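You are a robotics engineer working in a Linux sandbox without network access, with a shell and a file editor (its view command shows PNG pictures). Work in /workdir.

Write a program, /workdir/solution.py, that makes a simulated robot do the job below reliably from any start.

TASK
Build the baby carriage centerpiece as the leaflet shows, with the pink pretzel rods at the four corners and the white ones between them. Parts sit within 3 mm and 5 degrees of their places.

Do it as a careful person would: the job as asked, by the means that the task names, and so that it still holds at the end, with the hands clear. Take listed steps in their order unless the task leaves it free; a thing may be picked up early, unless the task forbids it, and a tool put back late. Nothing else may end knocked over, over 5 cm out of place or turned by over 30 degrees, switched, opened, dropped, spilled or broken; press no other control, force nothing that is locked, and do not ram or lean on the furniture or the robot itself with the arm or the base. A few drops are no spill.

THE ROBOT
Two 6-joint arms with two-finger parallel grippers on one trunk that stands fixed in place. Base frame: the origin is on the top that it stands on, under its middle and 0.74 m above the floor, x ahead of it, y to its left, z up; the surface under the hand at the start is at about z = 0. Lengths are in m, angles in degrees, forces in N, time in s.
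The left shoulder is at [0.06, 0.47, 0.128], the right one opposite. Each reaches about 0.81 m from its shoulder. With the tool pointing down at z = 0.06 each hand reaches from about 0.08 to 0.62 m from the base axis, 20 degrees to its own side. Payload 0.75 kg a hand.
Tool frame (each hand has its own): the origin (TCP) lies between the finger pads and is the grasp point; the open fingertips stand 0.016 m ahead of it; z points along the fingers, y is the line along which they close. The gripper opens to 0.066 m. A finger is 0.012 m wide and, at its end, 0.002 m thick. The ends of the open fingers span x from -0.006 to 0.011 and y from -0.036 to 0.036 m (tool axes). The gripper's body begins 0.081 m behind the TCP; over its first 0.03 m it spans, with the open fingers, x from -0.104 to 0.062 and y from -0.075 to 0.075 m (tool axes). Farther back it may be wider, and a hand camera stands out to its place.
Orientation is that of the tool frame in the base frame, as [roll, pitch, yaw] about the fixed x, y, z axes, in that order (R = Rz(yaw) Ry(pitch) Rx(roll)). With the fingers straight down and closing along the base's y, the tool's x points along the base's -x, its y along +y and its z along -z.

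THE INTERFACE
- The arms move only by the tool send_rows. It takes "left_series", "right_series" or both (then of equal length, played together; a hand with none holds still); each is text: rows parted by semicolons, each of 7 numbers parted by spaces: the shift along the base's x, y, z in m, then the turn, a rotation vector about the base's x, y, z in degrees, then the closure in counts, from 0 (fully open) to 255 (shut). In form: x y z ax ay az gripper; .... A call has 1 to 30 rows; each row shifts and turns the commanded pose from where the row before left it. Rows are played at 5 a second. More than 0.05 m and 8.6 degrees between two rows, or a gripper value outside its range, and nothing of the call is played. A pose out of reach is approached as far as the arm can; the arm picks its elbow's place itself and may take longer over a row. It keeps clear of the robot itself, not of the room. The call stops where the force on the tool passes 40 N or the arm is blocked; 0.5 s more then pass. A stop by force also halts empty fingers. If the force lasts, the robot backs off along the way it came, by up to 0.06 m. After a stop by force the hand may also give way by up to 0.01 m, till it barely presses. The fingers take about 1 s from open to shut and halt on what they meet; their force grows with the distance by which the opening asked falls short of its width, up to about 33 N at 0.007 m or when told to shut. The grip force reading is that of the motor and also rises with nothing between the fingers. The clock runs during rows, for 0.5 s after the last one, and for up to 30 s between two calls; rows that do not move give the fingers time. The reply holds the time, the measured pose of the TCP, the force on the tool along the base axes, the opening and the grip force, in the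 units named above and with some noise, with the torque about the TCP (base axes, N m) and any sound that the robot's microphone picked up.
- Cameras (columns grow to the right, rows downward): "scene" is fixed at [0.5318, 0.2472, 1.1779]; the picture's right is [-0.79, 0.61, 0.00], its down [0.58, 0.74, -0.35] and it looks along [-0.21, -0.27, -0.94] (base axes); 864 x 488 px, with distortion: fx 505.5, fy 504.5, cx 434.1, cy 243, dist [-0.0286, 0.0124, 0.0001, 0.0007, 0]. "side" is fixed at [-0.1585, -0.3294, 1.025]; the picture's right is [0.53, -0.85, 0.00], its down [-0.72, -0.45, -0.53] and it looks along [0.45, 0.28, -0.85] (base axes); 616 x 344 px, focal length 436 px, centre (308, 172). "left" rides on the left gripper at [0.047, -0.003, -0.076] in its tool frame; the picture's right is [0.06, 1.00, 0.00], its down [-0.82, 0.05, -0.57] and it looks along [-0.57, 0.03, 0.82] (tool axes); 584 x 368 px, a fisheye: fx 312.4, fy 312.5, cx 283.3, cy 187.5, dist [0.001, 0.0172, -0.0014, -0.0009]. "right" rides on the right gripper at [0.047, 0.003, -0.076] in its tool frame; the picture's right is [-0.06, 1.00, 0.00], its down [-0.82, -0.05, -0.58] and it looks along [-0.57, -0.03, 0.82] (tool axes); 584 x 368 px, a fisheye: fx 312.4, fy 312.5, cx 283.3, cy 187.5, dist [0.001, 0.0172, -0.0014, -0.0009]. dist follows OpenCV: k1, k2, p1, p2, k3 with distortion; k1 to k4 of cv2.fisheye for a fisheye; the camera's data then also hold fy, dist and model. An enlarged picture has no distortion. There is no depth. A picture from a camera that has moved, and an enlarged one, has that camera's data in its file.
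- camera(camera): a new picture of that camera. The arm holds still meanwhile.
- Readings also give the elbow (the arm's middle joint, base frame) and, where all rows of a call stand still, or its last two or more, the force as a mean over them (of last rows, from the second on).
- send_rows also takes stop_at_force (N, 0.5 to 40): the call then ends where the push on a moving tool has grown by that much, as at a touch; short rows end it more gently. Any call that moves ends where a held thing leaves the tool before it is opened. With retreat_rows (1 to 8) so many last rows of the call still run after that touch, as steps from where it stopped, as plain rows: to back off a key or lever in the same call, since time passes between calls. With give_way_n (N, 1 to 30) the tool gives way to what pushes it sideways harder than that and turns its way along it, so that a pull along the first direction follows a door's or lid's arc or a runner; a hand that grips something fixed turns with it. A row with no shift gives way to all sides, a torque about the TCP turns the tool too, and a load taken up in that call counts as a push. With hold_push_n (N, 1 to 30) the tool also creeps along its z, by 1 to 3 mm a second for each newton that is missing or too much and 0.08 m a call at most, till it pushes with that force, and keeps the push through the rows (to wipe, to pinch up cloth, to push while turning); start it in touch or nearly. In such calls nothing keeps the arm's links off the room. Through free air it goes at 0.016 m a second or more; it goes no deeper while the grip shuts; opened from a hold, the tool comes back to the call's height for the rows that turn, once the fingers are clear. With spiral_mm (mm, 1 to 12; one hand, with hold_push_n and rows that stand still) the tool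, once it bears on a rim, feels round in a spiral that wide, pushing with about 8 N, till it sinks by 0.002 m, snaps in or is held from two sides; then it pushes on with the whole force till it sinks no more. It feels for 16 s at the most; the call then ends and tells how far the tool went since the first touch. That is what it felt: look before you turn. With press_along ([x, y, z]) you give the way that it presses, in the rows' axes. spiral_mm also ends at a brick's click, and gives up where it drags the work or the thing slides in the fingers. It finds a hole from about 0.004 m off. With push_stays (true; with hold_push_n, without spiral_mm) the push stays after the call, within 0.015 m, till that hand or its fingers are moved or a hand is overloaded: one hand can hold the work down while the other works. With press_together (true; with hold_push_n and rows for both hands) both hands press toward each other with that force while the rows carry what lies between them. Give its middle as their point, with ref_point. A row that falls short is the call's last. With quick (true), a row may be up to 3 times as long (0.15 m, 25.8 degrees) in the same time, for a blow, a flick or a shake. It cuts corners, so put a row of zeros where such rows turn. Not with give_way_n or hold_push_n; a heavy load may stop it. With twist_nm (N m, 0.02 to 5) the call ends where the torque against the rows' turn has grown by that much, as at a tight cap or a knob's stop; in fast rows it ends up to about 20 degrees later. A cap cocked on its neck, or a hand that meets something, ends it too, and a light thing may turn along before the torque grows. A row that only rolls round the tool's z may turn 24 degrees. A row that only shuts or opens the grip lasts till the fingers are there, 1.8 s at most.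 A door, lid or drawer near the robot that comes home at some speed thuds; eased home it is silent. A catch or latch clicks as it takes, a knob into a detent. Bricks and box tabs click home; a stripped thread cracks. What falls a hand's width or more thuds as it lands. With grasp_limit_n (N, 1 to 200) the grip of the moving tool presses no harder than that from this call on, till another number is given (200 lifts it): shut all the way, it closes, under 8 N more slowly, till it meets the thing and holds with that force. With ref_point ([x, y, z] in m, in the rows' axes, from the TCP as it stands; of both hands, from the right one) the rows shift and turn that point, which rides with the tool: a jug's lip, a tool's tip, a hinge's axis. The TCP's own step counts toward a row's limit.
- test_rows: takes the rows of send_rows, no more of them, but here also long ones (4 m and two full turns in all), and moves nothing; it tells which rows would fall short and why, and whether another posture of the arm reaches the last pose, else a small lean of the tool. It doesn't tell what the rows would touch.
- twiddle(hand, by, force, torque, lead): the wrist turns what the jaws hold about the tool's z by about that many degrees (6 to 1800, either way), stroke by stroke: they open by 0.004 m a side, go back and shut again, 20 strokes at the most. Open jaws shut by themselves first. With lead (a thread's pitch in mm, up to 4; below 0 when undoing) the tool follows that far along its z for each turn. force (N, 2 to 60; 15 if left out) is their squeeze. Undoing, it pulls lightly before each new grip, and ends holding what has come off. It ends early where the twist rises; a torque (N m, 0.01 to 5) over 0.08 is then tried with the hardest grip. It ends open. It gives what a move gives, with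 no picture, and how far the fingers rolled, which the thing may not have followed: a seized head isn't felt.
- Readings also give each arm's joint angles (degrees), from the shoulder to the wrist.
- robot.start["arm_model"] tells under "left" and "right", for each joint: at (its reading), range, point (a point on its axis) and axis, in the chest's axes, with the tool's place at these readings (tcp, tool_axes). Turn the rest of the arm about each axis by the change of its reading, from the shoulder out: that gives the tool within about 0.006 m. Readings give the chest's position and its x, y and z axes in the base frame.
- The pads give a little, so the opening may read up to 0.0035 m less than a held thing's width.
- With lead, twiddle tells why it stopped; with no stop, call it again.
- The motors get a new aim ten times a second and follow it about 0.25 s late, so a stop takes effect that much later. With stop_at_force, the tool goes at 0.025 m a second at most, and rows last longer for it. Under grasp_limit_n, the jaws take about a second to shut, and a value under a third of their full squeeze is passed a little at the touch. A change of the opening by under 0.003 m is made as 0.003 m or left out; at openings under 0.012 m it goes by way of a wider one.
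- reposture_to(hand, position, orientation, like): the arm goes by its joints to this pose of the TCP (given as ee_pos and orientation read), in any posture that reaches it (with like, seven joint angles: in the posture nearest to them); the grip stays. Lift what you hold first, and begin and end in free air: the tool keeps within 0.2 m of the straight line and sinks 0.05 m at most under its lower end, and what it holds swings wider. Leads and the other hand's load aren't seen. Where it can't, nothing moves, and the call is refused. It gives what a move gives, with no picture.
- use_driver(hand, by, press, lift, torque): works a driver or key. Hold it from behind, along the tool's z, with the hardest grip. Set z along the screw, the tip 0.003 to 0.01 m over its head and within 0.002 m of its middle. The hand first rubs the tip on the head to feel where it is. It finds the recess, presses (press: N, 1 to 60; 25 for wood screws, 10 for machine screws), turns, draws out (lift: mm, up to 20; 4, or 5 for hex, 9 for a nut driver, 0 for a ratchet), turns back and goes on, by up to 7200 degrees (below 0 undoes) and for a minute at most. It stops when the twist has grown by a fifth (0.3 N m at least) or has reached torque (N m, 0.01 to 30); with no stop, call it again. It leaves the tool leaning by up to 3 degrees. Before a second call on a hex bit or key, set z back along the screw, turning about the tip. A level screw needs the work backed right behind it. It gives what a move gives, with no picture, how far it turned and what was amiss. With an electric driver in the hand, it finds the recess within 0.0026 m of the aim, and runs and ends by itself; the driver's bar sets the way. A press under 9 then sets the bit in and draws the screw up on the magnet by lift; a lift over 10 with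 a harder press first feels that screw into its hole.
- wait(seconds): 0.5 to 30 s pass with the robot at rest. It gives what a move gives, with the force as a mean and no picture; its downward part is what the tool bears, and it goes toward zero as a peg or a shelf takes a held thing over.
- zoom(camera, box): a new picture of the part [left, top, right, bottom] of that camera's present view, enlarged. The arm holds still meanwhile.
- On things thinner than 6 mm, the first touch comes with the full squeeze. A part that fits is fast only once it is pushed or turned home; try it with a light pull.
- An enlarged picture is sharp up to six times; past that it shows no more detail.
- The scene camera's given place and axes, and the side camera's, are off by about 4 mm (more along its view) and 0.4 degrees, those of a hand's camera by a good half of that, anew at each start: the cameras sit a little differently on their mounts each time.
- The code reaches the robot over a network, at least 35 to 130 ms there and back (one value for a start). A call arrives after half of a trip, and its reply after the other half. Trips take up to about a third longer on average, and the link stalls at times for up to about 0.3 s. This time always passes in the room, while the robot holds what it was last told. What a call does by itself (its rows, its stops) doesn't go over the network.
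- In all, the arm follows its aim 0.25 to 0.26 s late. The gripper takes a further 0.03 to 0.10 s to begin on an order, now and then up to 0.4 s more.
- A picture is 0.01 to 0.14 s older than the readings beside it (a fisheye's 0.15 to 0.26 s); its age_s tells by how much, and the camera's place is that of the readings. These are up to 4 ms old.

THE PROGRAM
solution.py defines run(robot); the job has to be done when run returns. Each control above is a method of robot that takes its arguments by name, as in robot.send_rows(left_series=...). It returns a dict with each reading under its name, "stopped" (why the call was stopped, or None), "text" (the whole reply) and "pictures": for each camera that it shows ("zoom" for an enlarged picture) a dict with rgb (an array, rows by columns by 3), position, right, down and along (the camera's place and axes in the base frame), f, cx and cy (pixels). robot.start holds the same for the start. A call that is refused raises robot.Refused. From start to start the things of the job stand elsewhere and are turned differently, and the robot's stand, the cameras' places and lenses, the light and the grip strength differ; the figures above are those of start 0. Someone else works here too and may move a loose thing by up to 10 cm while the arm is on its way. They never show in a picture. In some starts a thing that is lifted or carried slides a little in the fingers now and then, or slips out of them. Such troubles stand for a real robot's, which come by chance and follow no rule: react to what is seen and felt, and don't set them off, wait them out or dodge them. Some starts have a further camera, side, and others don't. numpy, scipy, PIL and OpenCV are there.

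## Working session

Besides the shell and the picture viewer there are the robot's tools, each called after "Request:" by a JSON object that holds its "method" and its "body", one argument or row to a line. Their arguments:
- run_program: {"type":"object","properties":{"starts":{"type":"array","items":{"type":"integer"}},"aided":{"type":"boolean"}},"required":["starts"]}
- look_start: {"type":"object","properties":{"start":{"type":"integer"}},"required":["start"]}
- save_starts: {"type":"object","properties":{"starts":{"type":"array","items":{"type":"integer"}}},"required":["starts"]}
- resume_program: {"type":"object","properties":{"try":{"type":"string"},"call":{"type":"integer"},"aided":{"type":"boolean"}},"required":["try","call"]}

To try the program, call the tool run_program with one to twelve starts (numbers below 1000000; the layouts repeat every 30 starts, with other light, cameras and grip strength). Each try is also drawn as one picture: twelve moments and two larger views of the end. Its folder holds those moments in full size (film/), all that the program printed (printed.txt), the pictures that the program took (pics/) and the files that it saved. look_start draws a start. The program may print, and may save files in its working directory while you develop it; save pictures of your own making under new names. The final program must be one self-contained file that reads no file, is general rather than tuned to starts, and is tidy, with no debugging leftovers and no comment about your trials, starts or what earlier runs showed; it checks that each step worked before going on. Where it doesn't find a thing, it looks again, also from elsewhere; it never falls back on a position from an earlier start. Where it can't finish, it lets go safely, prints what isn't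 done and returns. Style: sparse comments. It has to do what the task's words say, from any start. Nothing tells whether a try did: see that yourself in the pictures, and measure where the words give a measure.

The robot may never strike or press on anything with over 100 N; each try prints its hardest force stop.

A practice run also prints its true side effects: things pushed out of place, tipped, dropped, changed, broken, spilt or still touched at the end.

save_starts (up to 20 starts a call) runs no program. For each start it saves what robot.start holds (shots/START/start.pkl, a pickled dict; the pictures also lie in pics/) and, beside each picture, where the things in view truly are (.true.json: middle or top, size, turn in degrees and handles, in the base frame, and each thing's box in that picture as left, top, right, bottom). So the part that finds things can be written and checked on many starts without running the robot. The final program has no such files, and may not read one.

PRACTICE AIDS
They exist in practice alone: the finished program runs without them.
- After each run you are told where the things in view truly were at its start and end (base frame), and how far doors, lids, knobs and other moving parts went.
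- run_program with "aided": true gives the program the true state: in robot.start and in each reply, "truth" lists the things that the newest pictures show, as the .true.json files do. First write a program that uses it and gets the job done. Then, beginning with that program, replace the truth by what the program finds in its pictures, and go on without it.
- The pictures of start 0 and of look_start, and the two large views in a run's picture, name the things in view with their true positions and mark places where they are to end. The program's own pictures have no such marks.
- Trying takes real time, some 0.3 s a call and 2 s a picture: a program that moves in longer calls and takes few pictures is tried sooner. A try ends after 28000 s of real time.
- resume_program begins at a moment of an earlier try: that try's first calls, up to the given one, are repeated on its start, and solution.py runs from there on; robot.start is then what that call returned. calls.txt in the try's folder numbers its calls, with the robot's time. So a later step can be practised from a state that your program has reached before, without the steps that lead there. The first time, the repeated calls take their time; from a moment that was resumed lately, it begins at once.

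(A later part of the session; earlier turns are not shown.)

```bash
cd /workdir && cat src/c_parts.py src/d_search.py src/e_belief.py
```

```text
# ---------------------------------------------------------------- the parts

def mm(*values):
    return np.array(values, float) * MM


SIDES = (1, -1)
QUADRANTS = [(a, b) for a in SIDES for b in SIDES]
UPRIGHT = turn(EX, np.pi / 2)
PAD = mm(3, 0, 8)
OPEN = 0.0659


class Kind:
    """What is known of a kind of thing: looks, collision boxes (mm), grasps, symmetries and poses at rest."""

    def __init__(self, name, shape, boxes, grasps=(), turns=(), rests=(np.eye(4),), spin=None, tips=((0, 0, 0),)):
        self.name, self.shape, self.grasps, self.rests, self.spin = name, shape, list(grasps), rests, spin
        self.tips = mm(*tips)
        self.turns = [np.eye(4), *turns]
        self.boxes = np.sort(np.array(boxes, float).reshape(-1, 3, 2), 2) * MM
        grids = [np.meshgrid(*[np.linspace(a, b, int((b - a) / 0.02) + 2) for a, b in box]) for box in self.boxes]
        self.points = np.concatenate([np.stack(g, -1).reshape(-1, 3) for g in grids])
        self.middle = (self.points.min(0) + self.points.max(0)) / 2


class Grasp:
    """A tool pose in a part's frame, the width that the fingers meet and how much it is disliked."""

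    def __init__(self, T, width, cost):
        self.T, self.width, self.cost = T, width, cost
        self.opening = min(width + 0.015, OPEN)


def pinches(point, closing, along, width, tilts, cost=0.0, best=0, depth=8):
    """Grasps that close along one axis, the tool leaning about it; the tips go depth mm beyond the point."""
    return [Grasp(tool_pose(mm(*point), rot(np.multiply(closing, t * DEG)) @ along, np.multiply(closing, s))
                  @ pose(-mm(3.5, 0, 16 - depth)), width * MM, cost + ((abs(t) - best) / 45) ** 2)
            for t in tilts for s in SIDES]


def leanings(*angles):
    return sorted({s * a for a in angles for s in SIDES})


def around(axis, step):
    return [turn(axis, a * DEG) for a in range(step, 360, step)]


def peg(shape, foot, tip, r, chamfer):
    foot, tip = mm(*foot), mm(*tip)
    neck = tip - unit(tip - foot) * chamfer * MM
    shape.tube(foot, neck, r * MM, DOWEL).tube(neck, tip, r * MM, DOWEL, rings=(0, 1), r_end=(r - chamfer) * MM)


def slotted_block(shape, x, low, top):
    shape.box(mm(x - 11, x + 11), mm(-9, 9), mm(low, top), DOWEL)
    shape.box(mm(x - 4.5, x + 4.5), mm(-2.5, 2.5), mm(top - 0.1, top + 0.02), DARK)


def chassis_kind():
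    s = Shape().box(mm(-95, 95), mm(-48, 48), mm(37, 45), WOOD).box(mm(-82, 82), mm(-40, 40), mm(0, 37), WOOD)
    boxes, grasps = [(-95, 95, -48, 48, 37, 45), (-82, 82, -40, 40, 0, 37)], []
    post = mm((77, 30), (83.5, 30), (83.5, 35), (88.5, 35), (88.5, 30), (95, 30), (95, 48), (77, 48), (77, 41.5),
              (82, 41.5), (82, 36.5), (77, 36.5))
    for a, b in QUADRANTS:
        for x0, x1, y0, y1 in mm((77, 95, 41.5, 48), (82, 95, 36.5, 41.5), (77, 95, 35, 36.5), (77, 83.5, 30, 35),
                                 (88.5, 95, 30, 35)):
            s.box((a * x0, a * x1), (b * y0, b * y1), mm(45, 100), WOOD, weight=0)
        for u, v in zip(post * (a, b), np.roll(post * (a, b), -1, 0)):
            s.lines += [(np.r_[u, 0.1], np.r_[v, 0.1], 1), (np.r_[u, 0.045], np.r_[u, 0.1], 1)]
        peg(s, (a * 89, b * 42, 100), (a * 89, b * 42, 112), 3.5, 1.3)
        s.tube(mm(a * 56, b * 40, 30), mm(a * 56, b * 50, 30), 0.009, DOWEL)
        peg(s, (a * 56, b * 50, 30), (a * 56, b * 72, 30), 4, 1.1)
        boxes += [(a * 77, a * 95, b * 30, b * 48, 45, 100), (a * 85.5, a * 92.5, b * 38.5, b * 45.5, 100, 112),
                  (a * 52, a * 60, b * 40, b * 72, 26, 34)]
        for closing in (EX, EY):
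            grasps += pinches((a * 86, b * 39, 91), closing, -EZ, 18, leanings(0, 20, 40), depth=14)
    return Kind('chassis', s, boxes, grasps, around(EZ, 180))


ROD_HOLES = [(x, y) for x in (-18, 20, 58) for y in (-34, 0, 34) if (x, y) != (20, 0)]


def deck_kind():
    s = Shape().box(mm(-100, 100), mm(-52, 52), mm(0, 26), WHITE)
    for a, b in QUADRANTS:
        s.hole(mm(a * 89, b * 42, 26), EZ, 0.004)
    for b in SIDES:
        s.hole(mm(89, b * 20, 26), EZ, 0.00375)
    for x, y in ROD_HOLES:
        s.hole(mm(x, y, 26), EZ, 0.0065)
    for x in (-80, -52):
        peg(s, (x, 0, 26), (x, 0, 37.5), 4, 1.2)
    slotted_block(s, 20, 26, 52)
    grasps = (pinches((20, 0, 43), EX, -EZ, 22, leanings(0, 15, 30, 45), depth=12)
              + pinches((20, 0, 43), EY, -EZ, 18, leanings(0, 15, 30, 45), cost=0.6, depth=12))
    return Kind('deck', s, [(-100, 100, -52, 52, 0, 26), (9, 31, -9, 9, 26, 52), (-84, -48, -4, 4, 26, 38)], grasps,
                tips=[(a * 89, b * 42, 0) for a, b in QUADRANTS])


def panel_kind(name, half):
    s = Shape().box(mm(-half, half), mm(-2.1, 2.1), mm(0, 54), PINK)
    grasps = pinches((0, 0, 46), EY, -EZ, 4, leanings(0, 15, 30, 45), depth=16)
    return Kind(name, s, [(-half, half, -2, 2, 0, 54)], grasps, around(EZ, 180),
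                [shift(z=0.002) @ UPRIGHT], tips=[(a * half, 0, 0) for a in SIDES])


def wheel_kind():
    s = Shape().tube(mm(0, -6.05, 0), mm(0, 6.05, 0), 0.0273, TEAL)
    for b in SIDES:
        s.tube(mm(0, b * 5, 0), mm(0, b * 6.07, 0), 0.0221, COATING, rings=(0, 1))
        s.tube(mm(0, b * 5, 0), mm(0, b * 6.1, 0), 0.01, DOWEL, rings=(0, 1))
        s.hole(mm(0, b * 6.1, 0), EY, 0.0057, 0.7)
    spins = [np.eye(4)] + around(EY, 30)
    grasps = [g for S in spins for g in pinches((0, 0, 0), S[:3, 0], -S[:3, 2], 55, leanings(35, 45, 55), best=42, depth=7)]
    return Kind('wheel', s, [(-27.5, 27.5, -6, 6, -15, 15), (-15, 15, -6, 6, -27.5, 27.5), (-23, 23, -6, 6, -23, 23)],
                grasps, spins[1:] + [turn(EZ, np.pi) @ S for S in spins], [shift(z=0.006) @ UPRIGHT], EY)


def hood_kind():
    s = Shape()

    def arc(r, a):
        return np.c_[0.028 - r * np.sin(a), 0.004 + r * np.cos(a)]

    for y in (mm(-29, -25), mm(25, 29)):
        side = np.r_[mm((-28, 0), (28, 0)), arc(0.056, np.linspace(0, np.pi / 2, 11))]
        s.prism(side, *y, PINK, UPRIGHT, creases=False)
        s.lines += [(mm(28, v, 0), mm(28, v, 60), 1) for v in y / MM]
    a = np.linspace(0, np.pi / 2, 6)
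    for i in range(5):
        s.prism(np.r_[arc(0.0555, a[i:i + 2]), arc(0.0525, a[i:i + 2][::-1])], -0.025, 0.025, PINK if i % 2 else WHITE, UPRIGHT)
    s.box(mm(-28, 28), mm(-25, 25), mm(0, 4), PINK)
    grasps = pinches((7, 0, 28), EY, -EZ, 58, leanings(0, 15, 30, 45))
    return Kind('hood', s, [(-30, 30, -29, 29, 0, 35), (-18, 30, -29, 29, 35, 60)], grasps, tips=[(-14, 0, 0), (14, 0, 0)])


GRIP = (23, 0, 70.5)


def handle_kind():
    s = Shape().tube(mm(*GRIP) - mm(0, 27, 0), mm(*GRIP) + mm(0, 27, 0), 0.0075, TEAL)
    for y in (-20, 20):
        s.tube(mm(0, y, 0), mm(0, y, 1), 0.0023, DOWEL, rings=(1, 0), r_end=0.0033)
        s.tube(mm(0, y, 1), mm(0, y, 44), 0.0033, DOWEL, rings=(0, 0))
        s.tube(mm(0, y, 44), mm(GRIP[0], y, GRIP[2]), 0.0033, DOWEL, rings=(0, 0))
    grasps = pinches(GRIP, EY, -EZ, 54, leanings(0, 15, 28, 40, 52, 68), depth=4)
    rests = [shift(z=0.003) @ turn(EY, 68 * DEG), shift(z=0.003) @ turn(EY, -90 * DEG)]
    return Kind('handle', s, [(-4, 4, -24, 24, 0, 46), (0, 22, -24, 24, 44, 66), (15, 31, -27, 27, 63, 78)], grasps,
                rests=rests, tips=[(0, -20, 0), (0, 20, 0)])


def rod_kind(name, paint):
    r, top = 0.0076, 0.1224
    s = Shape().tube(mm(0, 0, 0), mm(0, 0, 40), 0.006, CRUST, rings=(1, 0))
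    s.tube(mm(0, 0, 40), (0, 0, top), r, COATING, rings=(1, 0))
    a = np.linspace(0, 1.45, 5)
    for u, v in zip(a, a[1:]):
        s.tube((0, 0, top + r * np.sin(u)), (0, 0, top + r * np.sin(v)), r * np.cos(u), paint, rings=(0, 0.5), r_end=r * np.cos(v))
    grasps = [g for a in np.arange(0, 180, 15) * DEG
              for g in pinches((0, 0, 117), (np.cos(a), np.sin(a), 0), -EZ, 15, leanings(0, 15, 30, 45), best=10, depth=16)]
    return Kind(name, s, [(-7.5, 7.5, -7.5, 7.5, 0, 130)], grasps, around(EZ, 15),
                [shift(z=0.0072) @ turn(EY, np.pi / 2)], EZ)


def sign_kind():
    s = Shape().box(mm(-4, 4), mm(-2, 2), mm(0, 125), WOOD)
    t = np.linspace(0, np.pi, 21)
    half = np.c_[16 * np.sin(t) ** 3, 13 * np.cos(t) - 5 * np.cos(2 * t) - 2 * np.cos(3 * t) - np.cos(4 * t)]
    half = half * 0.0018125 + (0, 0.1484)
    for a in SIDES:
        rim = half * (a, 1)
        for piece in (rim[2:15], np.r_[rim[[2, 14, 16]], [(0, rim[16, 1]), (0, rim[2, 1])]], rim[[16, 18, 2]]):
            piece = piece[ConvexHull(piece).vertices]
            s.prism(piece, -0.0035, 0.0035, PINK, UPRIGHT, weight=0)
        s.lines += [((u[0], y, u[1]), (v[0], y, v[1]), 1) for u, v in zip(rim[2:18], rim[3:]) for y in (-0.0035, 0.0035)]
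    grasps = pinches((0, 0, 149), EY, -EZ, 7, leanings(0, 15, 30, 45, 60), depth=16)
    return Kind('sign', s, [(-4, 4, -2, 2, 0, 125), (-29, 29, -3.5, 3.5, 125, 170)], grasps, around(EZ, 180),
                [shift(z=0.002) @ turn(EX, 89.3 * DEG)])


def rod_rack_kind():
    s = Shape().box(mm(-56, 116), mm(-122.5, 29.5), mm(0, 26), BOARD)
    slotted_block(s, 0, 26, 52)
    for y in (22, -18):
        s.hole(mm(70.5, y, 26), EZ, 0.00375)
    return Kind('rod rack', s, [(-56, 116, -122.5, 29.5, 0, 26), (-11, 11, -9, 9, 26, 52)])


def leaflet_kind():
    s = Shape().prism(mm((0, 0), (148, 0), (148, 257)), -0.21, 0.21, WHITE, UPRIGHT)
    return Kind('leaflet', s, [(x, 152, -212, 212, 0, (x + 20) * 1.74) for x in range(-2, 130, 16)])


CHASSIS, DECK, WHEEL, HOOD, HANDLE, SIGN = chassis_kind(), deck_kind(), wheel_kind(), hood_kind(), handle_kind(), sign_kind()
LONG_PANEL, END_PANEL = panel_kind('long panel', 81.5), panel_kind('end panel', 34.5)
WHITE_ROD, PINK_ROD = rod_kind('white rod', WHITE), rod_kind('pink rod', PINK)
ROD_RACK, LEAFLET = rod_rack_kind(), leaflet_kind()
PANEL_RACK = Kind('panel rack', Shape().box(mm(-100, 100), mm(-193, 50.5), mm(0, 19.5), BOARD), [(-100, 100, -193, 51, 0, 20)])

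STOCK = {
    PANEL_RACK: [(LONG_PANEL, pose(mm(0, y, 8))) for y in (-26, 26)] + [(END_PANEL, pose(mm(x, -78, 8))) for x in (-50, 50)]
    + [(WHEEL, pose(mm(x, y, 35.3))) for y in (-173, -128) for x in (-45, 45)],
    ROD_RACK: [(SIGN, pose(mm(0, 0, 28)))] + [(WHITE_ROD, pose(mm(x, y, 8))) for y in (-54.5, -98.5) for x in (-30, 10, 50, 90)],
}


class Seat:
    """A part's place on the chassis or the deck, how far it slides in (mm) and the way out."""

    def __init__(self, base, T, stroke, way=EZ):
        self.base, self.T, self.stroke, self.way = base, T, stroke * MM, way


def rod_seats(corner):
    return [Seat(DECK, pose(mm(x, y, 6)), 20) for x, y in ROD_HOLES if (x != 20 and y != 0) == corner]


# The leaflet's steps, grouped by what the arms can do without moving the carriage.
STAGES = [
    [(LONG_PANEL, [Seat(CHASSIS, pose(mm(0, b * 39, 45)), 55) for b in SIDES]),
     (END_PANEL, [Seat(CHASSIS, flat(a * 0.086, 0, np.pi / 2, 0.045), 55) for a in SIDES])],
    [(DECK, [Seat(CHASSIS, pose(mm(0, 0, 100)), 12)])],
    [(WHEEL, [Seat(CHASSIS, pose(mm(a * 56, b * 56, 30)), 22, b * EY) for a, b in QUADRANTS])],
    [(HOOD, [Seat(DECK, pose(mm(-66, 0, 26)), 11.5)]),
     (HANDLE, [Seat(DECK, pose(mm(89, 0, 6)), 20)]),
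     (WHITE_ROD, rod_seats(False)),
     (PINK_ROD, rod_seats(True)),
     (SIGN, [Seat(DECK, pose(mm(20, 0, 28)), 24)])],
]


# ---------------------------------------------------------------- the robot's body

def finger_ring(b, width, z, pad=0.0):
    s = (0.0155 - z) / 0.041
    x0, x1, y0, y1 = mm(-1.1, 8.9, -0.1, 1.3) + s * mm(-14.8, 7.9, 4.1, 18.9) + pad * np.array([-1, 1, -0.3, 1])
    return np.array([(x, b * (width / 2 + y), z + pad) for x, y in ((x0, y0), (x1, y0), (x1, y1), (x0, y1))])


def finger_outline(width):
    s = Shape()
    for b in SIDES:
        tip, root = finger_ring(b, width, 0.0155), finger_ring(b, width, -0.0255)
        s.frustum(tip, root, FINGER, 0)
        s.lines += [(tip[0], tip[1], 1), (tip[1], tip[2], 1), (tip[0], root[0], 1), (tip[2], root[2], 1)]
    return s


def hand_mask(width):
    """The gripper as something that hides the view."""
    s = Shape()
    for b in SIDES:
        middle = finger_ring(b, width, -0.0255, 0.0008)
        y0, y1 = b * (width / 2 + 0.007), b * (width / 2 + 0.034)
        s.frustum(finger_ring(b, width, 0.0155, 0.0008), middle, ROBOT, 0)
        s.frustum(middle, np.array([(-0.03, y0, -0.062), (0.031, y0, -0.062), (0.031, y1, -0.062), (-0.03, y1, -0.062)]), ROBOT, 0)
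        s.box(mm(-24, 24), (y0, y1), mm(-85, -62), ROBOT, weight=0)
    s.box(mm(-42, 27), mm(-77, 77), mm(-132, -80), ROBOT, weight=0)
    s.box(mm(-106, -40), mm(-23, 23), mm(-150, -78), ROBOT, weight=0)
    s.box(mm(25, 64), mm(-14, 14), mm(-125, -84), ROBOT, weight=0)
    return s.tube(mm(0, 0, -225), mm(0, 0, -130), 0.042, ROBOT, weight=0)


BODY = mm(*[(x, y, -104, 27) for x in (-17, 4) for y in (-54, -27, 0, 27, 54)], (50, 0, -80, 17), (42, 0, -104, 22),
          (-55, 0, -122, 28), (-78, 0, -103, 31), (-72, 0, -130, 28), (0, 0, -145, 42), (0, 0, -175, 42), (0, 0, -205, 45))


def hand_balls(width):
    """Balls (x, y, z, radius) that cover the fingers, and after them the gripper's body."""
    balls = []
    for z, x0, x1, y, r in mm((14, 0, 8, 1.2, 1.5), (9, -1.5, 8, 2.6, 2.3), (2, -3, 8.5, 4.6, 3.6), (-7, -4.5, 8.5, 7, 5.3),
                              (-18, -6.5, 8.5, 10, 7.5), (-32, -10, 11, 14, 10), (-48, -15, 17, 18, 13), (-65, -15, 17, 20, 14)):
        balls += [(x, b * (width / 2 + y), z, r) for x in np.linspace(x0, x1, 3) for b in SIDES]
    return np.r_[balls, BODY]


# ---------------------------------------------------------------- searching a picture for things on the table

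CELL = 0.0025
TINTS = {TEAL: (0, -1, 0), PINK: (0, 0.45, -0.8), WHITE: (0.6, 0, -0.4)}


class Template:
    """Edge and colour samples of a shape as seen from above."""

    def __init__(self, shape):
        centre, radius = shape.bounds
        self.centre, self.radius = np.r_[centre[:2], 0], np.linalg.norm((shape.corners() - centre)[:, :2], axis=1).max()
        eye = self.centre + (0.001, 0.002, 3.0)
        view = View(dict(rgb=np.zeros((1600, 1600, 3), np.uint8), position=eye, right=EX, down=-EY, along=-EZ, f=8000, cx=800, cy=800))
        e = Edges(shape, np.eye(4), view, step=8)
        rows = np.flatnonzero(np.abs(e.along[:, 2]) < 0.9)
        rows = rows[np.unique(np.linspace(0, len(rows) - 1, 110).astype(int))]
        self.edges = [(p - self.centre, np.arctan2(n[1], n[0]), tuple(CONTRAST[a, b]))
                      for p, n, a, b in zip(e.P[rows], e.across[rows], *e.paint[:, rows])]
        spots = self.centre + np.c_[np.random.default_rng(0).uniform(-radius, radius, (6000, 2)), np.zeros(6000)]
        t, paint, _ = shape.cast(eye, unit(spots - eye))
        hits = eye + unit(spots - eye) * np.minimum(t, 9)[:, None] - self.centre
        self.spots = [(hits[i], p) for p in TINTS for i in np.flatnonzero(paint == p)[:min(24, (paint == p).sum() // 3)]]


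class Ground:
    """A picture laid out on level planes over a patch of the table."""

    def __init__(self, view, low, high, margin=0.26):
        self.view, self.eye, self.margin = view, view.T, int(margin / CELL)
        self.xs, self.ys = (np.arange(a - self.margin * CELL, b + self.margin * CELL, CELL) for a, b in zip(low, high))
        c = np.log(view.rgb.astype(np.float32) + 24) @ np.float32([[0.33, 1.6, 0.7], [0.34, -1.6, 0.7], [0.33, 0, -1.4]])
        self.colours = cv2.GaussianBlur(c, (0, 0), max(0.5, 0.4 * CELL * view.f / max(view.T[2, 3], 0.2)))
        self.planes, self.maps = {}, {}

    def plane(self, level):
        if level not in self.planes:
            X, Y = np.meshgrid(self.xs, self.ys, indexing='ij')
            uv = self.view.pixels(np.c_[X.ravel(), Y.ravel(), np.full(X.size, level * 0.008)]).reshape(X.shape + (2,))
            c = cv2.remap(self.colours, uv.astype(np.float32), None, cv2.INTER_LINEAR, borderMode=cv2.BORDER_REPLICATE)
            seen = self.view.inside(uv, 1)
            gx, gy = (cv2.Sobel(c, -1, i, 1 - i, ksize=3, scale=1 / (8 * 0.03)) * seen[..., None] for i in (0, 1))
            self.planes[level] = (c - np.median(c[seen], 0) if seen.any() else c) * seen[..., None], gx, gy
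        return self.planes[level]

    def edge_map(self, level, sector, contrast):
        key = level, sector if any(contrast) else sector % 12, contrast
        if key not in self.maps:
            _, gx, gy = self.plane(level)
            c, s = float(np.cos(sector * np.pi / 12)), float(np.sin(sector * np.pi / 12))
            across, along = gx * c + gy * s, gx * s - gy * c
            g = np.maximum(cv2.transform(across * across - 3 * along * along, np.ones((1, 3))), 0)
            if any(contrast):
                g *= cv2.transform(across, np.array([contrast], float)) > 0
            self.maps[key] = cv2.dilate((g / (g + 2) * 255).astype(np.uint8), np.ones((2, 2), np.uint8))
        return self.maps[key]

    def tint_map(self, level, paint):
        if (level, paint) not in self.maps:
            g = self.plane(level)[0] @ np.float32(TINTS[paint])
            self.maps[level, paint] = (np.clip(g / 0.4, 0, 1) * 255).astype(np.uint8)
        return self.maps[level, paint]

    def search(self, template, count):
        """The best few poses on the table, each with a score from 0 to 1."""
        m, found = self.margin, []
        nx, ny = len(self.xs) - 2 * m, len(self.ys) - 2 * m
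        steps = int(np.clip(template.radius / CELL * 3.2, 36, 150))
        scores = np.zeros((steps, nx, ny), np.uint16)
        for total, yaw in zip(scores, np.arange(steps) * 2 * np.pi / steps):
            R = rot(EZ * yaw)
            layers = [(p, self.edge_map(round(p[2] / 0.008), round((a + yaw) / np.pi * 12) % 24, c)) for p, a, c in template.edges]
            layers += [(p, self.tint_map(round(p[2] / 0.008), paint)) for p, paint in template.spots]
            for p, layer in layers:
                i, j = m + np.round(R[:2] @ p / CELL).astype(int)
                total += layer[i:i + nx, j:j + ny]
        for _ in range(count):
            k, i, j = np.unravel_index(scores.argmax(), scores.shape)
            T = flat(self.xs[i + m], self.ys[j + m], k * 2 * np.pi / steps) @ pose(-template.centre)
            found.append((scores[k, i, j] / (255 * len(layers)), T))
            near = (k + np.arange(-(steps // 14), steps // 14 + 1)) % steps
            scores[near, max(i - 6, 0):i + 7, max(j - 6, 0):j + 7] = 0
        return found


# ---------------------------------------------------------------- one Kalman filter over all poses

def adjoint(T):
    R = T[:3, :3]
    A = np.zeros((6, 6))
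    A[:3, :3] = A[3:, 3:] = R
    A[:3, 3:] = np.cross(T[:3, 3], R.T).T
    return A


def moved_cov(cov, T):
    """A covariance given in the frame T, seen from the frame in which T is given."""
    return adjoint(T) @ cov @ adjoint(T).T


class Belief:
    def __init__(self):
        self.P, self.frames = np.zeros((0, 0)), []

    def grow(self, frame, cov):
        self.P = block_diag(self.P, cov)
        self.frames.append(frame)
        return slice(len(self.P) - len(cov), len(self.P))

    def link(self, a, b):
        """How the state's errors move frame b relative to frame a, in b's axes."""
        return adjoint(inv(b.T)) @ (b.sensitivity() - (a.sensitivity() if a else 0))

    def doubt(self, a, b):
        H = self.link(a, b)
        return H @ self.P @ H.T

    def observe(self, a, b, info, pull):
        """Takes in a measurement of b relative to a, given in information form about the present estimate."""
        def between():
            return inv(a.T) @ b.T if a else b.T

        H = self.link(a, b)
        PH = self.P @ H.T
        S = H @ PH
        gain = np.linalg.inv(np.eye(6) + info @ S)
        goal = between() @ twist(S @ gain @ pull)
        step = PH @ gain @ pull
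        for _ in range(3):
            for frame in self.frames:
                frame.correct(step[frame.at])
            step = PH @ np.linalg.solve(S + 1e-10 * np.eye(6), untwist(inv(between()) @ goal))
        self.P = self.P - PH @ gain @ info @ PH.T
        self.P = (self.P + self.P.T) / 2


class Frame:
    """A pose relative to a parent frame, with its share of the filter's state."""

    def __init__(self, belief, parent, local, cov):
        self.belief, self.parent, self.local = belief, parent, local
        self.at = belief.grow(self, cov)

    @property
    def T(self):
        return self.parent.T @ self.local if self.parent else self.local

    def sensitivity(self):
        S = self.parent.sensitivity() if self.parent else np.zeros((6, len(self.belief.P)))
        S[:, self.at] = adjoint(self.T)
        return S

    def correct(self, step):
        self.local = self.local @ twist(step)

    def loosen(self, cov):
        self.belief.P[self.at, self.at] += cov

    def reset(self, parent, local, cov):
        self.parent, self.local = parent, local
        self.belief.P[self.at] = self.belief.P[:, self.at] = 0
        self.loosen(cov)

    def attach(self, parent):
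        H, P = self.belief.link(parent, self), self.belief.P
        self.parent, self.local = parent, inv(parent.T) @ self.T if parent else self.T
        P[self.at] = H @ P
        P[:, self.at] = P @ H.T

    def rides_on(self, other):
        return self is other or bool(self.parent) and self.parent.rides_on(other)


class Thing(Frame):
    def __init__(self, belief, kind, parent, local, cov):
        super().__init__(belief, parent, local, cov)
        self.kind, self.seat = kind, None

    @property
    def root(self):
        return self.parent.root if isinstance(self.parent, Thing) else self
```

```bash
cd /workdir && cat src/f_arm.py src/g_plan.py
```

```text
# ---------------------------------------------------------------- the arms

def read_pose(reply, side):
    return pose(reply[side + '_ee_pos'], Rotation.from_euler('xyz', reply[side + '_orientation'], degrees=True).as_matrix())


def read_joints(reply, side):
    """Joint angles from the joint and the pose readings together, which is finer than either."""
    q = np.array(reply[side + '_joint angles'])[[0, 1, 3, 4, 5, 6]] * DEG * SPIN[side]
    T, F = read_pose(reply, side), fk(side, q)
    weight = np.r_[[1 / 5e-5] * 3, [1 / (0.05 * DEG)] * 9]
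    miss = np.r_[T[:3, 3] - F[:3, 3], rotvec(T[:3, :3] @ F[:3, :3].T), np.zeros(6)]
    return q + np.linalg.lstsq(np.r_[jacobian(side, q), np.eye(6)] * weight[:, None], miss * weight, rcond=None)[0]


def loads(side, q):
    """Rough gravity torques on the joints, in N m."""
    frames = chain(side, q)
    places = np.array([f[:3, 3] for f in frames])
    axes = np.array([f[:3, k] for f, k in zip(frames, (2, 1, 1, 2, 1, 2))])
    masses = [(1, 8.0, 0.3 * places[1] + 0.7 * places[2]), (2, 7.0, (places[2] + places[4]) / 2),
              (4, 7.0, 0.55 * places[4] + 0.45 * places[6])]
    return np.array([sum(w * axes[j] @ np.cross(c - places[j], -EZ) for last, w, c in masses if j <= last) for j in range(6)])


def friction(side, q):
    """Middle and half width of the band in which each joint may rest off its aim."""
    g = loads(side, q)
    middle = np.array([0, 0.2, 0, 0, 0, 0]) + np.array([0, 0.19, 0.12, 0.46, 0.46, 0]) * g
    half = np.array([0.14, 0.47, 0.48, 0.16, 0.22, 0.13]) + np.array([0, 0.09, 0, 0, 0, 0]) * np.abs(g)
    return middle * DEG, half * DEG


class Arm(Frame):
    """An arm. Its state is the offset of the true joint angles from those read; its frame is the true tool frame."""

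    def __init__(self, robot, belief, side):
        self.robot, self.side, self.parent, self.belief = robot, side, None, belief
        self.at = belief.grow(self, np.diag((np.array([1, 1.2, 1.2, 2.2, 2.5, 2.2]) * DEG) ** 2))
        self.offset, self.q, self.held, self.closure = np.zeros(6), read_joints(robot.start, side), None, 0
        self.width = robot.start[side + '_gripper_width']
        self.mount = inv(fk(side, self.q)) @ View(robot.start['pictures'][side]).T
        self.camera = Frame(belief, self, self.mount, spread(2, 2, 2.5, 0.25, 0.25, 0.25))
        self.command, self.aim, self.astray = None, None, True
        self.trim, self.trim_cov = np.zeros((6, 2)), np.tile(np.diag([0.08, 0.05]) ** 2 * DEG ** 2, (6, 1, 1))

    @property
    def joints(self):
        return self.q + self.offset

    @property
    def T(self):
        return fk(self.side, self.joints)

    def sensitivity(self):
        J = jacobian(self.side, self.joints)
        S = np.zeros((6, len(self.belief.P)))
        S[:, self.at] = np.r_[J[:3] + np.cross(self.T[:3, 3], J[3:].T).T, J[3:]]
        return S

    def correct(self, step):
        self.offset = self.offset + step

    def note(self, q):
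        travel = np.abs(q - self.q)
        share = np.minimum((travel + 0.2 * travel.max()) / 0.5, 1)
        self.loosen(np.diag((0.3 * DEG * share) ** 2 + (0.03 * DEG) ** 2 * np.minimum(travel / (0.3 * DEG), 1)))
        self.q = q

    def read(self, reply):
        self.note(read_joints(reply, self.side))
        self.width = reply[self.side + '_gripper_width']

    def band(self, q):
        middle, half = friction(self.side, q)
        return middle + self.trim[:, 0], np.maximum(half + self.trim[:, 1], 0.4 * half)

    def learn(self, lag, moved, way):
        """Updates each joint's band from how far it stayed off its aim after a move in free air."""
        middle, half = self.band(self.q)
        sweep = min(np.abs(moved[:3]).max() / 0.3, 1)
        self.trim_cov += np.diag([0.004 + 0.035 * sweep, 0.002 + 0.015 * sweep]) ** 2 * DEG ** 2
        miss = np.clip(lag - middle + way * half, -0.5 * DEG, 0.5 * DEG)
        for j in np.flatnonzero(way * (sweep < 0.15)):
            h, P = np.array([1, -way[j]]), self.trim_cov[j]
            gain = P @ h / (h @ P @ h + (0.14 * DEG) ** 2)
            self.trim[j] += gain * miss[j]
            P -= np.outer(gain, h @ P)

    def resync(self):
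        """Gives the arm an absolute aim; rows only ever add to it."""
        self.astray = False
        T = fk(self.side, self.q - self.band(self.q)[0])
        angles = np.round(Rotation.from_matrix(T[:3, :3]).as_euler('xyz', degrees=True), 1)
        self.command = pose(np.round(T[:3, 3], 4), Rotation.from_euler('xyz', angles, degrees=True).as_matrix())
        like = np.insert(self.q * SPIN[self.side], 2, 0) / DEG
        self.read(self.robot.reposture_to(hand=self.side, position=self.command[:3, 3].tolist(), orientation=angles.tolist(),
                                          like=like.round(1).tolist()))
        self.aim = ik(self.side, self.command, self.q)

    def rows_to(self, aim):
        aim = np.r_[aim[:2], max(aim[2], 22 * DEG), aim[3:]]
        goal, rows = fk(self.side, aim), []
        distance, angle = gap(self.command, goal)
        for left in range(int(max(distance / 0.048, angle / (8.3 * DEG))) + 1, 0, -1):
            T = blend(self.command, goal, 1 / left)
            step = np.round(T[:3, 3] - self.command[:3, 3], 4)
            spin = np.round(rotvec(T[:3, :3] @ self.command[:3, :3].T) / DEG, 1)
            self.command = pose(self.command[:3, 3] + step, rot(spin * DEG) @ self.command[:3, :3])
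            rows.append(' '.join([f'{v:.4f}' for v in step] + [f'{v:.1f}' for v in spin] + [str(self.closure)]))
        self.aim = ik(self.side, self.command, aim)
        return rows

    def send(self, rows, **options):
        for i in range(0, len(rows), 30):
            reply = self.robot.send_rows(**{self.side + '_series': ';'.join(rows[i:i + 30])}, **options)
            self.read(reply)
            if reply['stopped']:
                self.command, self.aim, self.astray = fk(self.side, self.q), self.q.copy(), True
                return reply['stopped']

    def still(self, count):
        return [f'0 0 0 0 0 0 {self.closure}'] * count

    def follow(self, path, free=True):
        """Moves through postures, leading each joint by its friction; returns why it was stopped, if it was."""
        before, rows = self.q, []
        path = np.r_[[self.q], np.array(path) - self.offset]
        steps = np.diff(path, axis=0)
        ways = np.sign(steps) * (np.abs(steps).sum(0) > 0.02 * DEG)
        for q, way in zip(path, np.r_[ways[:1], ways]):
            middle, half = self.band(q)
            rows += self.rows_to(q - middle + way * half)
        lead = self.aim
        stopped = self.send(rows + self.still(2) + self.rows_to(path[-1] - middle))
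        trace('log', 'move', self.side, before, path[-1], self.q, lead, ways[-1], self.trim.copy(), free, len(rows), bool(self.held))
        if free and not stopped:
            self.learn(self.q - lead, self.q - before, ways[-1])
        return stopped

    def glide(self, goal, step=0.012, free=True):
        path = tool_line(self.side, self.joints, goal, step)
        if path is None:
            raise Failed(f'a pose is out of the {self.side} arm\'s reach')
        return self.follow(path, free)

    def settle(self, goal, near=0.8 * MM, tries=3):
        for _ in range(tries):
            distance, angle = gap(self.T, goal)
            if distance + 0.03 * angle < near or self.glide(goal):
                break

    def grip(self, width, **options):
        self.closure = int(np.clip(round(255 * (1 - width / OPEN)), 0, 255))
        return self.send(self.still(2), **options)


# ---------------------------------------------------------------- planning

FURNITURE = mm(((-50, 50), (-50, 50), (0, 60)), ((-32, 32), (-32, 32), (0, 1100)), ((-600, 1200), (578, 900), (0, 1500)),
               ((190, 1200), (-900, -535), (0, 270)), ((-50, 170), (360, 580), (0, 25)), ((-50, 170), (-580, -360), (0, 25)),
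               ((-10, 130), (400, 540), (0, 170)), ((-10, 130), (-540, -400), (0, 170)), ((740, 1200), (-600, 600), (0, 150)))


def posture_cost(q):
    if q is None or (q < Q_LOW + 4 * DEG).any() or (q > Q_HIGH - 4 * DEG).any() or q[2] < 40 * DEG or q[4] < 15 * DEG:
        return np.inf
    d = q / DEG
    over = np.array([(56 - d[2]) / 10, (d[2] - 150) / 15, (30 - d[4]) / 12, (d[4] - 112) / 8, (abs(d[3]) - 70) / 60,
                     (abs(d[5]) - 150) / 20, (-45 - d[1]) / 30])
    return (np.maximum(over, 0) ** 2).sum()


def arm_balls(side, q, hand):
    """Balls over the whole arm; hand holds those that ride with the tool."""
    frames = chain(side, q)
    elbow, wrist = frames[2][:3, 3], frames[4][:3, 3]
    links = [np.r_[elbow + s * (wrist - elbow), 0.045] for s in (0, 0.2, 0.4, 0.6, 0.8)]
    links += [np.r_[apply(frames[1], (0, y, UPPER)), 0.026] for y in (-0.02, 0.02)]
    return np.r_[np.c_[apply(frames[-1], hand[:, :3]), hand[:, 3]], links]


def carried(kind, in_hand):
    return np.c_[apply(in_hand, kind.points), np.zeros(len(kind.points))]


class Room:
    """Obstacles: the table, boxes for furniture and things, balls for another arm."""

    def __init__(self, things, balls=None):
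        parts = [(FURNITURE, np.eye(4))] + [(kind.boxes, T) for kind, T in things]
        self.R = np.concatenate([[T[:3, :3]] * len(boxes) for boxes, T in parts])
        self.centre = np.concatenate([apply(T, boxes.mean(2)) for boxes, T in parts])
        self.half = np.concatenate([np.ptp(boxes, axis=2) / 2 for boxes, _ in parts])
        self.extent = np.einsum('nij,nj->ni', np.abs(self.R), self.half)
        self.balls = balls

    def clearance(self, balls, enough=0.04, table=True):
        P, r = balls[:, :3], balls[:, 3]
        low, high = (P - r[:, None]).min(0) - enough, (P + r[:, None]).max(0) + enough
        least = min(enough, (P[:, 2] - r).min()) if table else enough
        near = ((self.centre + self.extent > low) & (self.centre - self.extent < high)).all(1)
        if near.any():
            d = np.abs((P - self.centre[near, None]) @ self.R[near]) - self.half[near, None]
            least = min(least, (np.sqrt((np.maximum(d, 0) ** 2).sum(2)) + np.minimum(d.max(2), 0) - r).min())
        if self.balls is not None:
            least = min(least, (cdist(P, self.balls[:, :3]) - r[:, None] - self.balls[:, 3]).min())
        return least


def joint_line(side, a, b, step=0.02):
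    """Postures from a (left out) to b, about one step of the hand apart."""
    sweep = np.abs(b - a) @ (0.45, 0.45, 0.35, 0.2, 0.2, 0.15)
    return [a + s * (b - a) for s in np.linspace(0, 1, int(sweep / step) + 2)[1:]]


def tool_line(side, q, goal, step=0.01):
    """Postures along the straight line to a tool pose, or None if it leaves the arm's reach."""
    start, path = fk(side, q), [q]
    distance, angle = gap(start, goal)
    for s in np.linspace(0, 1, int(max(distance, angle * 0.15) / step) + 2)[1:]:
        q = ik(side, blend(start, goal, s), path[-1])
        if q is None or (q < Q_LOW).any() or (q > Q_HIGH).any() or q[2] < 28 * DEG:
            return None
        path.append(q)
    return path[1:]


def route(side, start, goal, hand, room, margin=0.022):
    """Corners of a free path in joint space; near its ends it may be as tight as they are."""
    def free(q):
        return room.clearance(arm_balls(side, q, hand))

    ends = [(q, free(q) - 0.002) for q in (start, goal)]

    def passable(a, b):
        line = joint_line(side, a, b, 0.015)
        for i in sorted(range(len(line)), key=lambda i: (i % 8 != 3, i % 2)):
            need = min([margin] + [least + 0.08 * np.abs(line[i] - q).max() for q, least in ends])
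            if free(line[i]) < need:
                return False
        return True

    rng, paths = np.random.default_rng(0), [[]]
    for k in range(700):
        back, fold, pitch, swing = rng.uniform((0, -35, -25, -25), (50, 30, 25, 25)) * DEG * rng.uniform(0.15, 1)
        lift = np.array([swing * (k % 3 == 0), -back, fold, 0, back - fold + pitch * (k % 4 == 0), 0])
        shares = [(rng.uniform(),), (0, 1), np.sort(rng.uniform(size=2)), (0, 0.5, 1)][k % 7 % 4]
        vias = [start + s * (goal - start) + lift * (1.5 if s == 0.5 else 1) for s in shares]
        for q in vias:
            q[4] = np.clip(q[4], 20 * DEG, 120 * DEG)
        if all(posture_cost(q) < np.inf for q in vias):
            paths.append(vias)
    paths.sort(key=lambda vias: np.linalg.norm(np.diff([start, *vias, goal], axis=0) * (1, 1, 1, 0.4, 0.4, 0.2), axis=1).sum())
    for vias in paths:
        corners = [start, *vias, goal]
        if all(free(q) > margin for q in vias) and all(passable(a, b) for a, b in zip(corners, corners[1:])):
            return corners
    return None


def viewpoints(side, mount, focus, distances, heights=(20, 35, 50, 65, 80)):
    """Postures, with their costs, from which the hand camera has the focus in the free part of its picture."""
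    sight = unit((-0.3, 0, 1))
    base = tool_pose(mount[:3, 3], sight, EY)
    for distance in distances:
        for height in np.array(heights) * DEG:
            for bearing in np.arange(0, 360, 15) * DEG:
                out = np.r_[np.cos(height) * np.array([np.cos(bearing), np.sin(bearing)]), np.sin(height)]
                eye = tool_pose(focus + distance * out, -out, np.cross(EZ, out))
                for roll in np.array([0, 180, 60, -60, 120, -120]) * DEG:
                    q = ik(side, eye @ turn(EZ, roll) @ inv(base))
                    if posture_cost(q) < 3:
                        yield posture_cost(q), q, eye[:3, 3]
```

```bash
cd /workdir && cat src/h_world.py
```

```text
# ---------------------------------------------------------------- looking

ON_TABLE = spread(8, 8, 0.1, 0.03, 0.03, 5)
PARKED = np.array([0, -50, 115, 0, 105, 0]) * DEG


class Missing(Failed):
    """A thing is not where it was believed to be."""

    def __init__(self, thing):
        super().__init__(f'the {thing.kind.name} is not where it was')
        self.thing = thing


class World:
    """The robot, the things around it and what is known of their poses."""

    def __init__(self, robot):
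        self.robot, self.belief, self.things, self.templates = robot, Belief(), [], {}
        self.arms = {side: Arm(robot, self.belief, side) for side in SHOULDER}
        self.cameras = {side: arm.camera for side, arm in self.arms.items()}
        self.lenses = {name: View(pic) for name, pic in robot.start['pictures'].items()}
        self.fixed = [name for name in ('scene', 'side') if name in self.lenses]
        for name in self.fixed:
            self.cameras[name] = Frame(self.belief, None, self.lenses[name].T, spread(4, 4, 7, 0.4, 0.4, 0.4))

    def other(self, arm):
        return next(a for a in self.arms.values() if a is not arm)

    def add(self, kind, parent, local, cov):
        self.things.append(Thing(self.belief, kind, parent, local, cov))
        return self.things[-1]

    def all_of(self, *kinds):
        return [t for t in self.things if t.kind in kinds]

    def masks(self, arm, q=None):
        frames = chain(arm.side, arm.joints if q is None else q)
        links = Shape()
        for a, b, r in ((1, 2, 0.06), (2, 4, 0.042)):
            links.tube(frames[a][:3, 3], frames[b][:3, 3], r, ROBOT, weight=0)
        return [(hand_mask(arm.width), frames[-1]), (links, np.eye(4))]

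    def scenery(self, but=()):
        return ([(t.kind.shape, t.T) for t in self.things if t not in but]
                + [m for arm in self.arms.values() for m in self.masks(arm)])

    def hand(self, arm, width=None):
        balls = hand_balls(arm.width if width is None else width)
        return np.r_[balls, carried(arm.held.kind, arm.held.local)] if arm.held else balls

    def room(self, arm, but=(), alone=False):
        other = self.other(arm)
        balls = arm_balls(other.side, other.joints, self.hand(other)) + (0, 0, 0, 0.02)
        return Room([(t.kind, t.T) for t in self.things if t not in but and t is not arm.held], None if alone else balls)

    def travel(self, arm, goal):
        if arm.astray:
            arm.resync()
        corners = route(arm.side, arm.joints, goal, self.hand(arm), self.room(arm))
        if corners is None:
            raise Failed(f'no free way for the {arm.side} arm')
        path = []
        for a, b in zip(corners, corners[1:]):
            line = joint_line(arm.side, a, b, 0.04 if arm.held else 0.05)
            path += line[:-1] + [0.3 * line[-2 % len(line)] + 0.7 * b, b]
        if arm.follow(path):
            raise Failed(f'the {arm.side} arm was stopped on its way')

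    def park(self, arm):
        if np.abs(arm.joints - PARKED).max() > 6 * DEG:
            self.travel(arm, PARKED + arm.offset * (0, 0, 0, 1, 1, 1))

    def in_sight(self, name, things):
        """The points on some things' edges that a camera should see now; None if there are hardly any."""
        lens = self.lenses[name]
        lens.T = self.cameras[name].T
        points = np.concatenate([apply(t.T, Edges(t.kind.shape, t.T, lens, self.scenery([t]), 6).P) for t in things])
        return points if len(points) > 5 else None

    def picture(self, name, points=None, margin=0.0):
        """A whole picture, or one enlarged to the given points."""
        lens = self.lenses[name]
        lens.T = self.cameras[name].T
        if points is None:
            reply = self.robot.camera(camera=name)
            view = View(reply['pictures'][name])
        else:
            uv = np.clip(lens.pixels(points), 0, lens.size)
            middle = (uv.min(0) + uv.max(0)) / 2
            size = np.ptp(uv, axis=0) + 2 * margin * lens.f / np.linalg.norm(points.mean(0) - lens.T[:3, 3])
            shape = np.ones(2) if name in self.arms else lens.size / lens.size[0]
            size = shape * np.clip((size / shape).max(), lens.size[0] / 6, (lens.size / shape).min())
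            corner = np.clip(middle - size / 2, 0, lens.size - size)
            reply = self.robot.zoom(camera=name, box=np.r_[corner, corner + size].astype(int).tolist())
            view = View(reply['pictures']['zoom'])
        for side, arm in self.arms.items():
            if side == name:
                arm.note(ik(name, view.T @ inv(arm.mount), arm.q))
            elif side + '_ee_pos' in reply:
                arm.read(reply)
        view.name, view.T = name, self.cameras[name].T
        return view

    def fit(self, view, thing, extra=0.0, with_load=False):
        """The best fit of a thing near where it is believed to be; extra is a covariance to search in addition."""
        camera = self.cameras[view.name]
        view.T, T = camera.T, thing.T
        load = [t for t in self.things if t is not thing and t.rides_on(thing)] if with_load else []
        shape, others = thing.kind.shape, self.scenery([thing] + load)
        if load:
            shape = Shape().add(shape)
            for t in load:
                shape.add(t.kind.shape, inv(T) @ t.T, 0.6)
        cov = 2 * self.belief.doubt(camera, thing) + spread(0.15, 0.15, 0.15, 0.1, 0.1, 0.1) + extra
        e = Edges(shape, T, view, others, step=12)
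        if len(e.P) < 4:
            return None
        blur = np.percentile(np.sqrt(np.einsum('ij,jk,ik->i', e.J, cov, e.J)), 85) * 2
        metres = np.median(e.depth) / view.f
        starts = [T] + (shift_search(shape, T, view, min(blur * 1.2, 150), others, 3) if blur > 12 else [])
        reach = min(blur, max(12, blur * 0.4)) * metres
        best = max((Fit(shape, start, [view], cov, others, reach, T) for start in starts), key=lambda f: f.support * f.count ** 0.2)
        trace('fit', view, thing, best, shape, others, blur)
        return best if best.count >= 10 else None

    def see(self, view, thing, least=0.45, extra=None, with_load=False):
        """Fits a thing and takes the result in; None if it is hardly in view, else whether it was there."""
        fit = self.fit(view, thing, 0.0 if extra is None else extra, with_load)
        if fit is None:
            return None
        if fit.support >= least:
            if extra is not None:
                thing.loosen(extra)
            self.belief.observe(self.cameras[view.name], thing, fit.info, fit.pull)
        return fit.support >= least

    def calibrate_mount(self, arm):
        view = self.lenses[arm.side]
        view.T = arm.camera.T
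        shape, cov = finger_outline(arm.width), 2 * self.belief.doubt(arm.camera, arm)
        fit = max((Fit(shape, T, [view], cov, (), 3 * MM, arm.T) for T in shift_search(shape, arm.T, view, 24, (), 4)),
                  key=lambda f: f.support)
        if fit.support > 0.4:
            self.belief.observe(arm.camera, arm, fit.info, fit.pull)

    def whole(self, kind):
        """A thing's shape with all that stands on it."""
        shape = Shape().add(kind.shape)
        known = self.all_of(kind) if kind in (CHASSIS, *STOCK) else []
        for base in known:
            for t in self.things:
                if t is not base and t.rides_on(base):
                    shape.add(t.kind.shape, inv(base.T) @ t.T)
        for part, T in () if known else STOCK.get(kind, ()):
            shape.add(part.shape, T)
        return shape

    def locate(self, kind, ground, but=()):
        """Searches for a kind of thing on the table and checks the likely places in enlarged pictures."""
        shape, name, likely = self.whole(kind), ground.view.name, []
        drift = self.cameras[name].T @ inv(ground.eye)
        for rest in kind.rests:
            template = Template(Shape().add(shape, rest))
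            likely += [(score, drift @ T @ rest, rest) for score, T in ground.search(template, 8)]
        room = Room([(t.kind, t.T) for t in self.things if t not in but and not t.parent and t.kind is not LEAFLET])
        likely = [c for c in sorted(likely, key=lambda c: -c[0])
                  if room.clearance(np.r_[apply(c[1], kind.middle)[:2], 0.012, 0][None], table=False) > 0]
        others, best = self.scenery(but), (0.0, None)
        for _ in range(4):
            if not likely or best[0] > 0.62:
                break
            view = self.picture(name, apply(likely[0][1], shape.corners()), 0.025)
            here = [np.linalg.norm(apply(c[1], kind.middle) - apply(likely[0][1], kind.middle)) < 0.04 for c in likely]
            for _, T, rest in [c for c, near in zip(likely, here) if near][:4]:
                cov = moved_cov(spread(4, 4, 5, 0.6, 0.6, 4), inv(rest))
                fit = Fit(shape, T, [view], cov, others, 5 * MM)
                fit = Fit(shape, fit.T, [view], cov, others, 2.5 * MM)
                trace('locate', view, kind, fit, shape, others, 0)
                if fit.count > 25 and fit.support > best[0]:
                    best = fit.support, (fit, rest, view)
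            likely = [c for c, near in zip(likely, here) if not near]
        return best

    def settle_on_table(self, thing, fit, rest, view):
        thing.reset(None, fit.T, np.eye(6) * 0.02 ** 2)
        self.belief.observe(self.cameras[view.name], thing, fit.info, np.zeros(6))
        self.level(thing, rest)

    def level(self, thing, rest=np.eye(4)):
        """Takes in that a thing lies on the table."""
        level = thing.T @ inv(rest)
        miss = untwist(inv(thing.T) @ flat(level[0, 3], level[1, 3], yaw_of(level)) @ rest)
        loose = 0.1 if thing.kind in (CHASSIS, DECK, HOOD, *STOCK) else 2.0
        info = np.linalg.inv(moved_cov(spread(1e3, 1e3, loose, loose, loose, 1e3), inv(rest)))
        self.belief.observe(None, thing, info, info @ miss)

    def outlooks(self, low, high):
        """Pictures of a patch of the table: from the fixed cameras, then from the hands at several places."""
        for arm in self.arms.values():
            self.park(arm)
        for name in self.fixed:
            yield Ground(self.picture(name), low, high)
        xs, ys = (np.linspace(a, b, 2 * int((b - a) / 0.35) + 3)[1::2] for a, b in zip(low, high))
        for focus in [np.array([x, y, 0]) for x in xs for y in ys]:
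            for arm in sorted(self.arms.values(), key=lambda a: np.linalg.norm(SHOULDER[a.side] - focus)):
                if not arm.held and self.go_look(arm, focus[None], (0.36, 0.44), 65):
                    yield Ground(self.picture(arm.side), np.maximum(low, focus[:2] - 0.25), np.minimum(high, focus[:2] + 0.25))
                    self.park(arm)
                    break

    def go_look(self, arm, keys, distances, height, room=None, scenery=None, taste=lambda out: 0):
        """Takes a hand camera to where it sees the key points, best from about the given height in degrees."""
        room, focus = room or self.room(arm), keys.mean(0)
        scenery = [(t.kind.shape, t.T) for t in self.things if t is not arm.held] if scenery is None else scenery
        options = list(viewpoints(arm.side, arm.mount, focus, distances))
        here = apply(inv(arm.camera.T), focus)
        if unit(here) @ unit((0, -0.3, 1)) > 0.95 and 0.85 * min(distances) < np.linalg.norm(here) < 1.15 * max(distances):
            options.append((-2.0, arm.joints, arm.camera.T[:3, 3]))
        if not options:
            return False
        eyes = np.array([eye for _, _, eye in options])
        hidden = np.mean([cast_all(scenery, key, unit(eyes - key))[0] < np.linalg.norm(eyes - key, axis=1) for key in keys], 0)
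        scores = [0.25 * cost + 4 * h + 0.15 * np.abs(q - arm.joints).sum() + taste(unit(eye - focus))
                  + ((np.arcsin(unit(eye - focus)[2]) / DEG - height) / 25) ** 2 for (cost, q, eye), h in zip(options, hidden)]
        hand, tried, arm.closure = self.hand(arm, OPEN), 0, 0
        for k in np.argsort(scores):
            q = options[k][1]
            if room.clearance(arm_balls(arm.side, q, hand)) > 0.025:
                trace('vantage', arm.side, options[k][2] - focus, 'hidden', float(hidden[k]), 'score', float(scores[k]))
                tried += 1
                if options[k][0] < 0 or self.try_travel(arm, q):
                    return True
                if tried > 3:
                    break
        return False

    def try_travel(self, arm, goal):
        try:
            self.travel(arm, goal)
        except Failed:
            return False
        return True

    def survey(self):
        missing = [CHASSIS, PANEL_RACK, ROD_RACK, DECK, LEAFLET, HOOD, HANDLE]
        for count, ground in enumerate(self.outlooks((0, -0.62), (0.78, 0.55))):
            for kind in list(missing):
                support, found = self.locate(kind, ground)
                trace('survey', ground.view.name, kind.name, round(support, 2))
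                if support > (0.55 if count + 1 < len(self.fixed) else 0.47):
                    thing = self.add(kind, None, found[0].T, ON_TABLE)
                    for part, T in STOCK.get(kind, ()):
                        lean = 2.0 if part in (WHITE_ROD, SIGN) else 1.5
                        self.add(part, thing, T, spread(0.6, 0.6, 0.3, lean, lean, 1))
                    self.settle_on_table(thing, *found)
                    missing.remove(kind)
            if not missing:
                return
        raise Failed('not found: ' + ', '.join(kind.name for kind in missing))

    def refind(self, thing):
        """Finds a thing that was moved on the table."""
        load, was = [t for t in self.things if t.rides_on(thing)], thing.T
        middle = apply(was, thing.kind.middle)[:2]
        for ground in self.outlooks(middle - 0.16, middle + 0.16):
            support, found = self.locate(thing.kind, ground, load)
            trace('refind', ground.view.name, thing.kind.name, round(support, 2))
            if support > 0.47:
                self.settle_on_table(thing, *found)
                return
        raise Failed(f'the {thing.kind.name} cannot be found')
```

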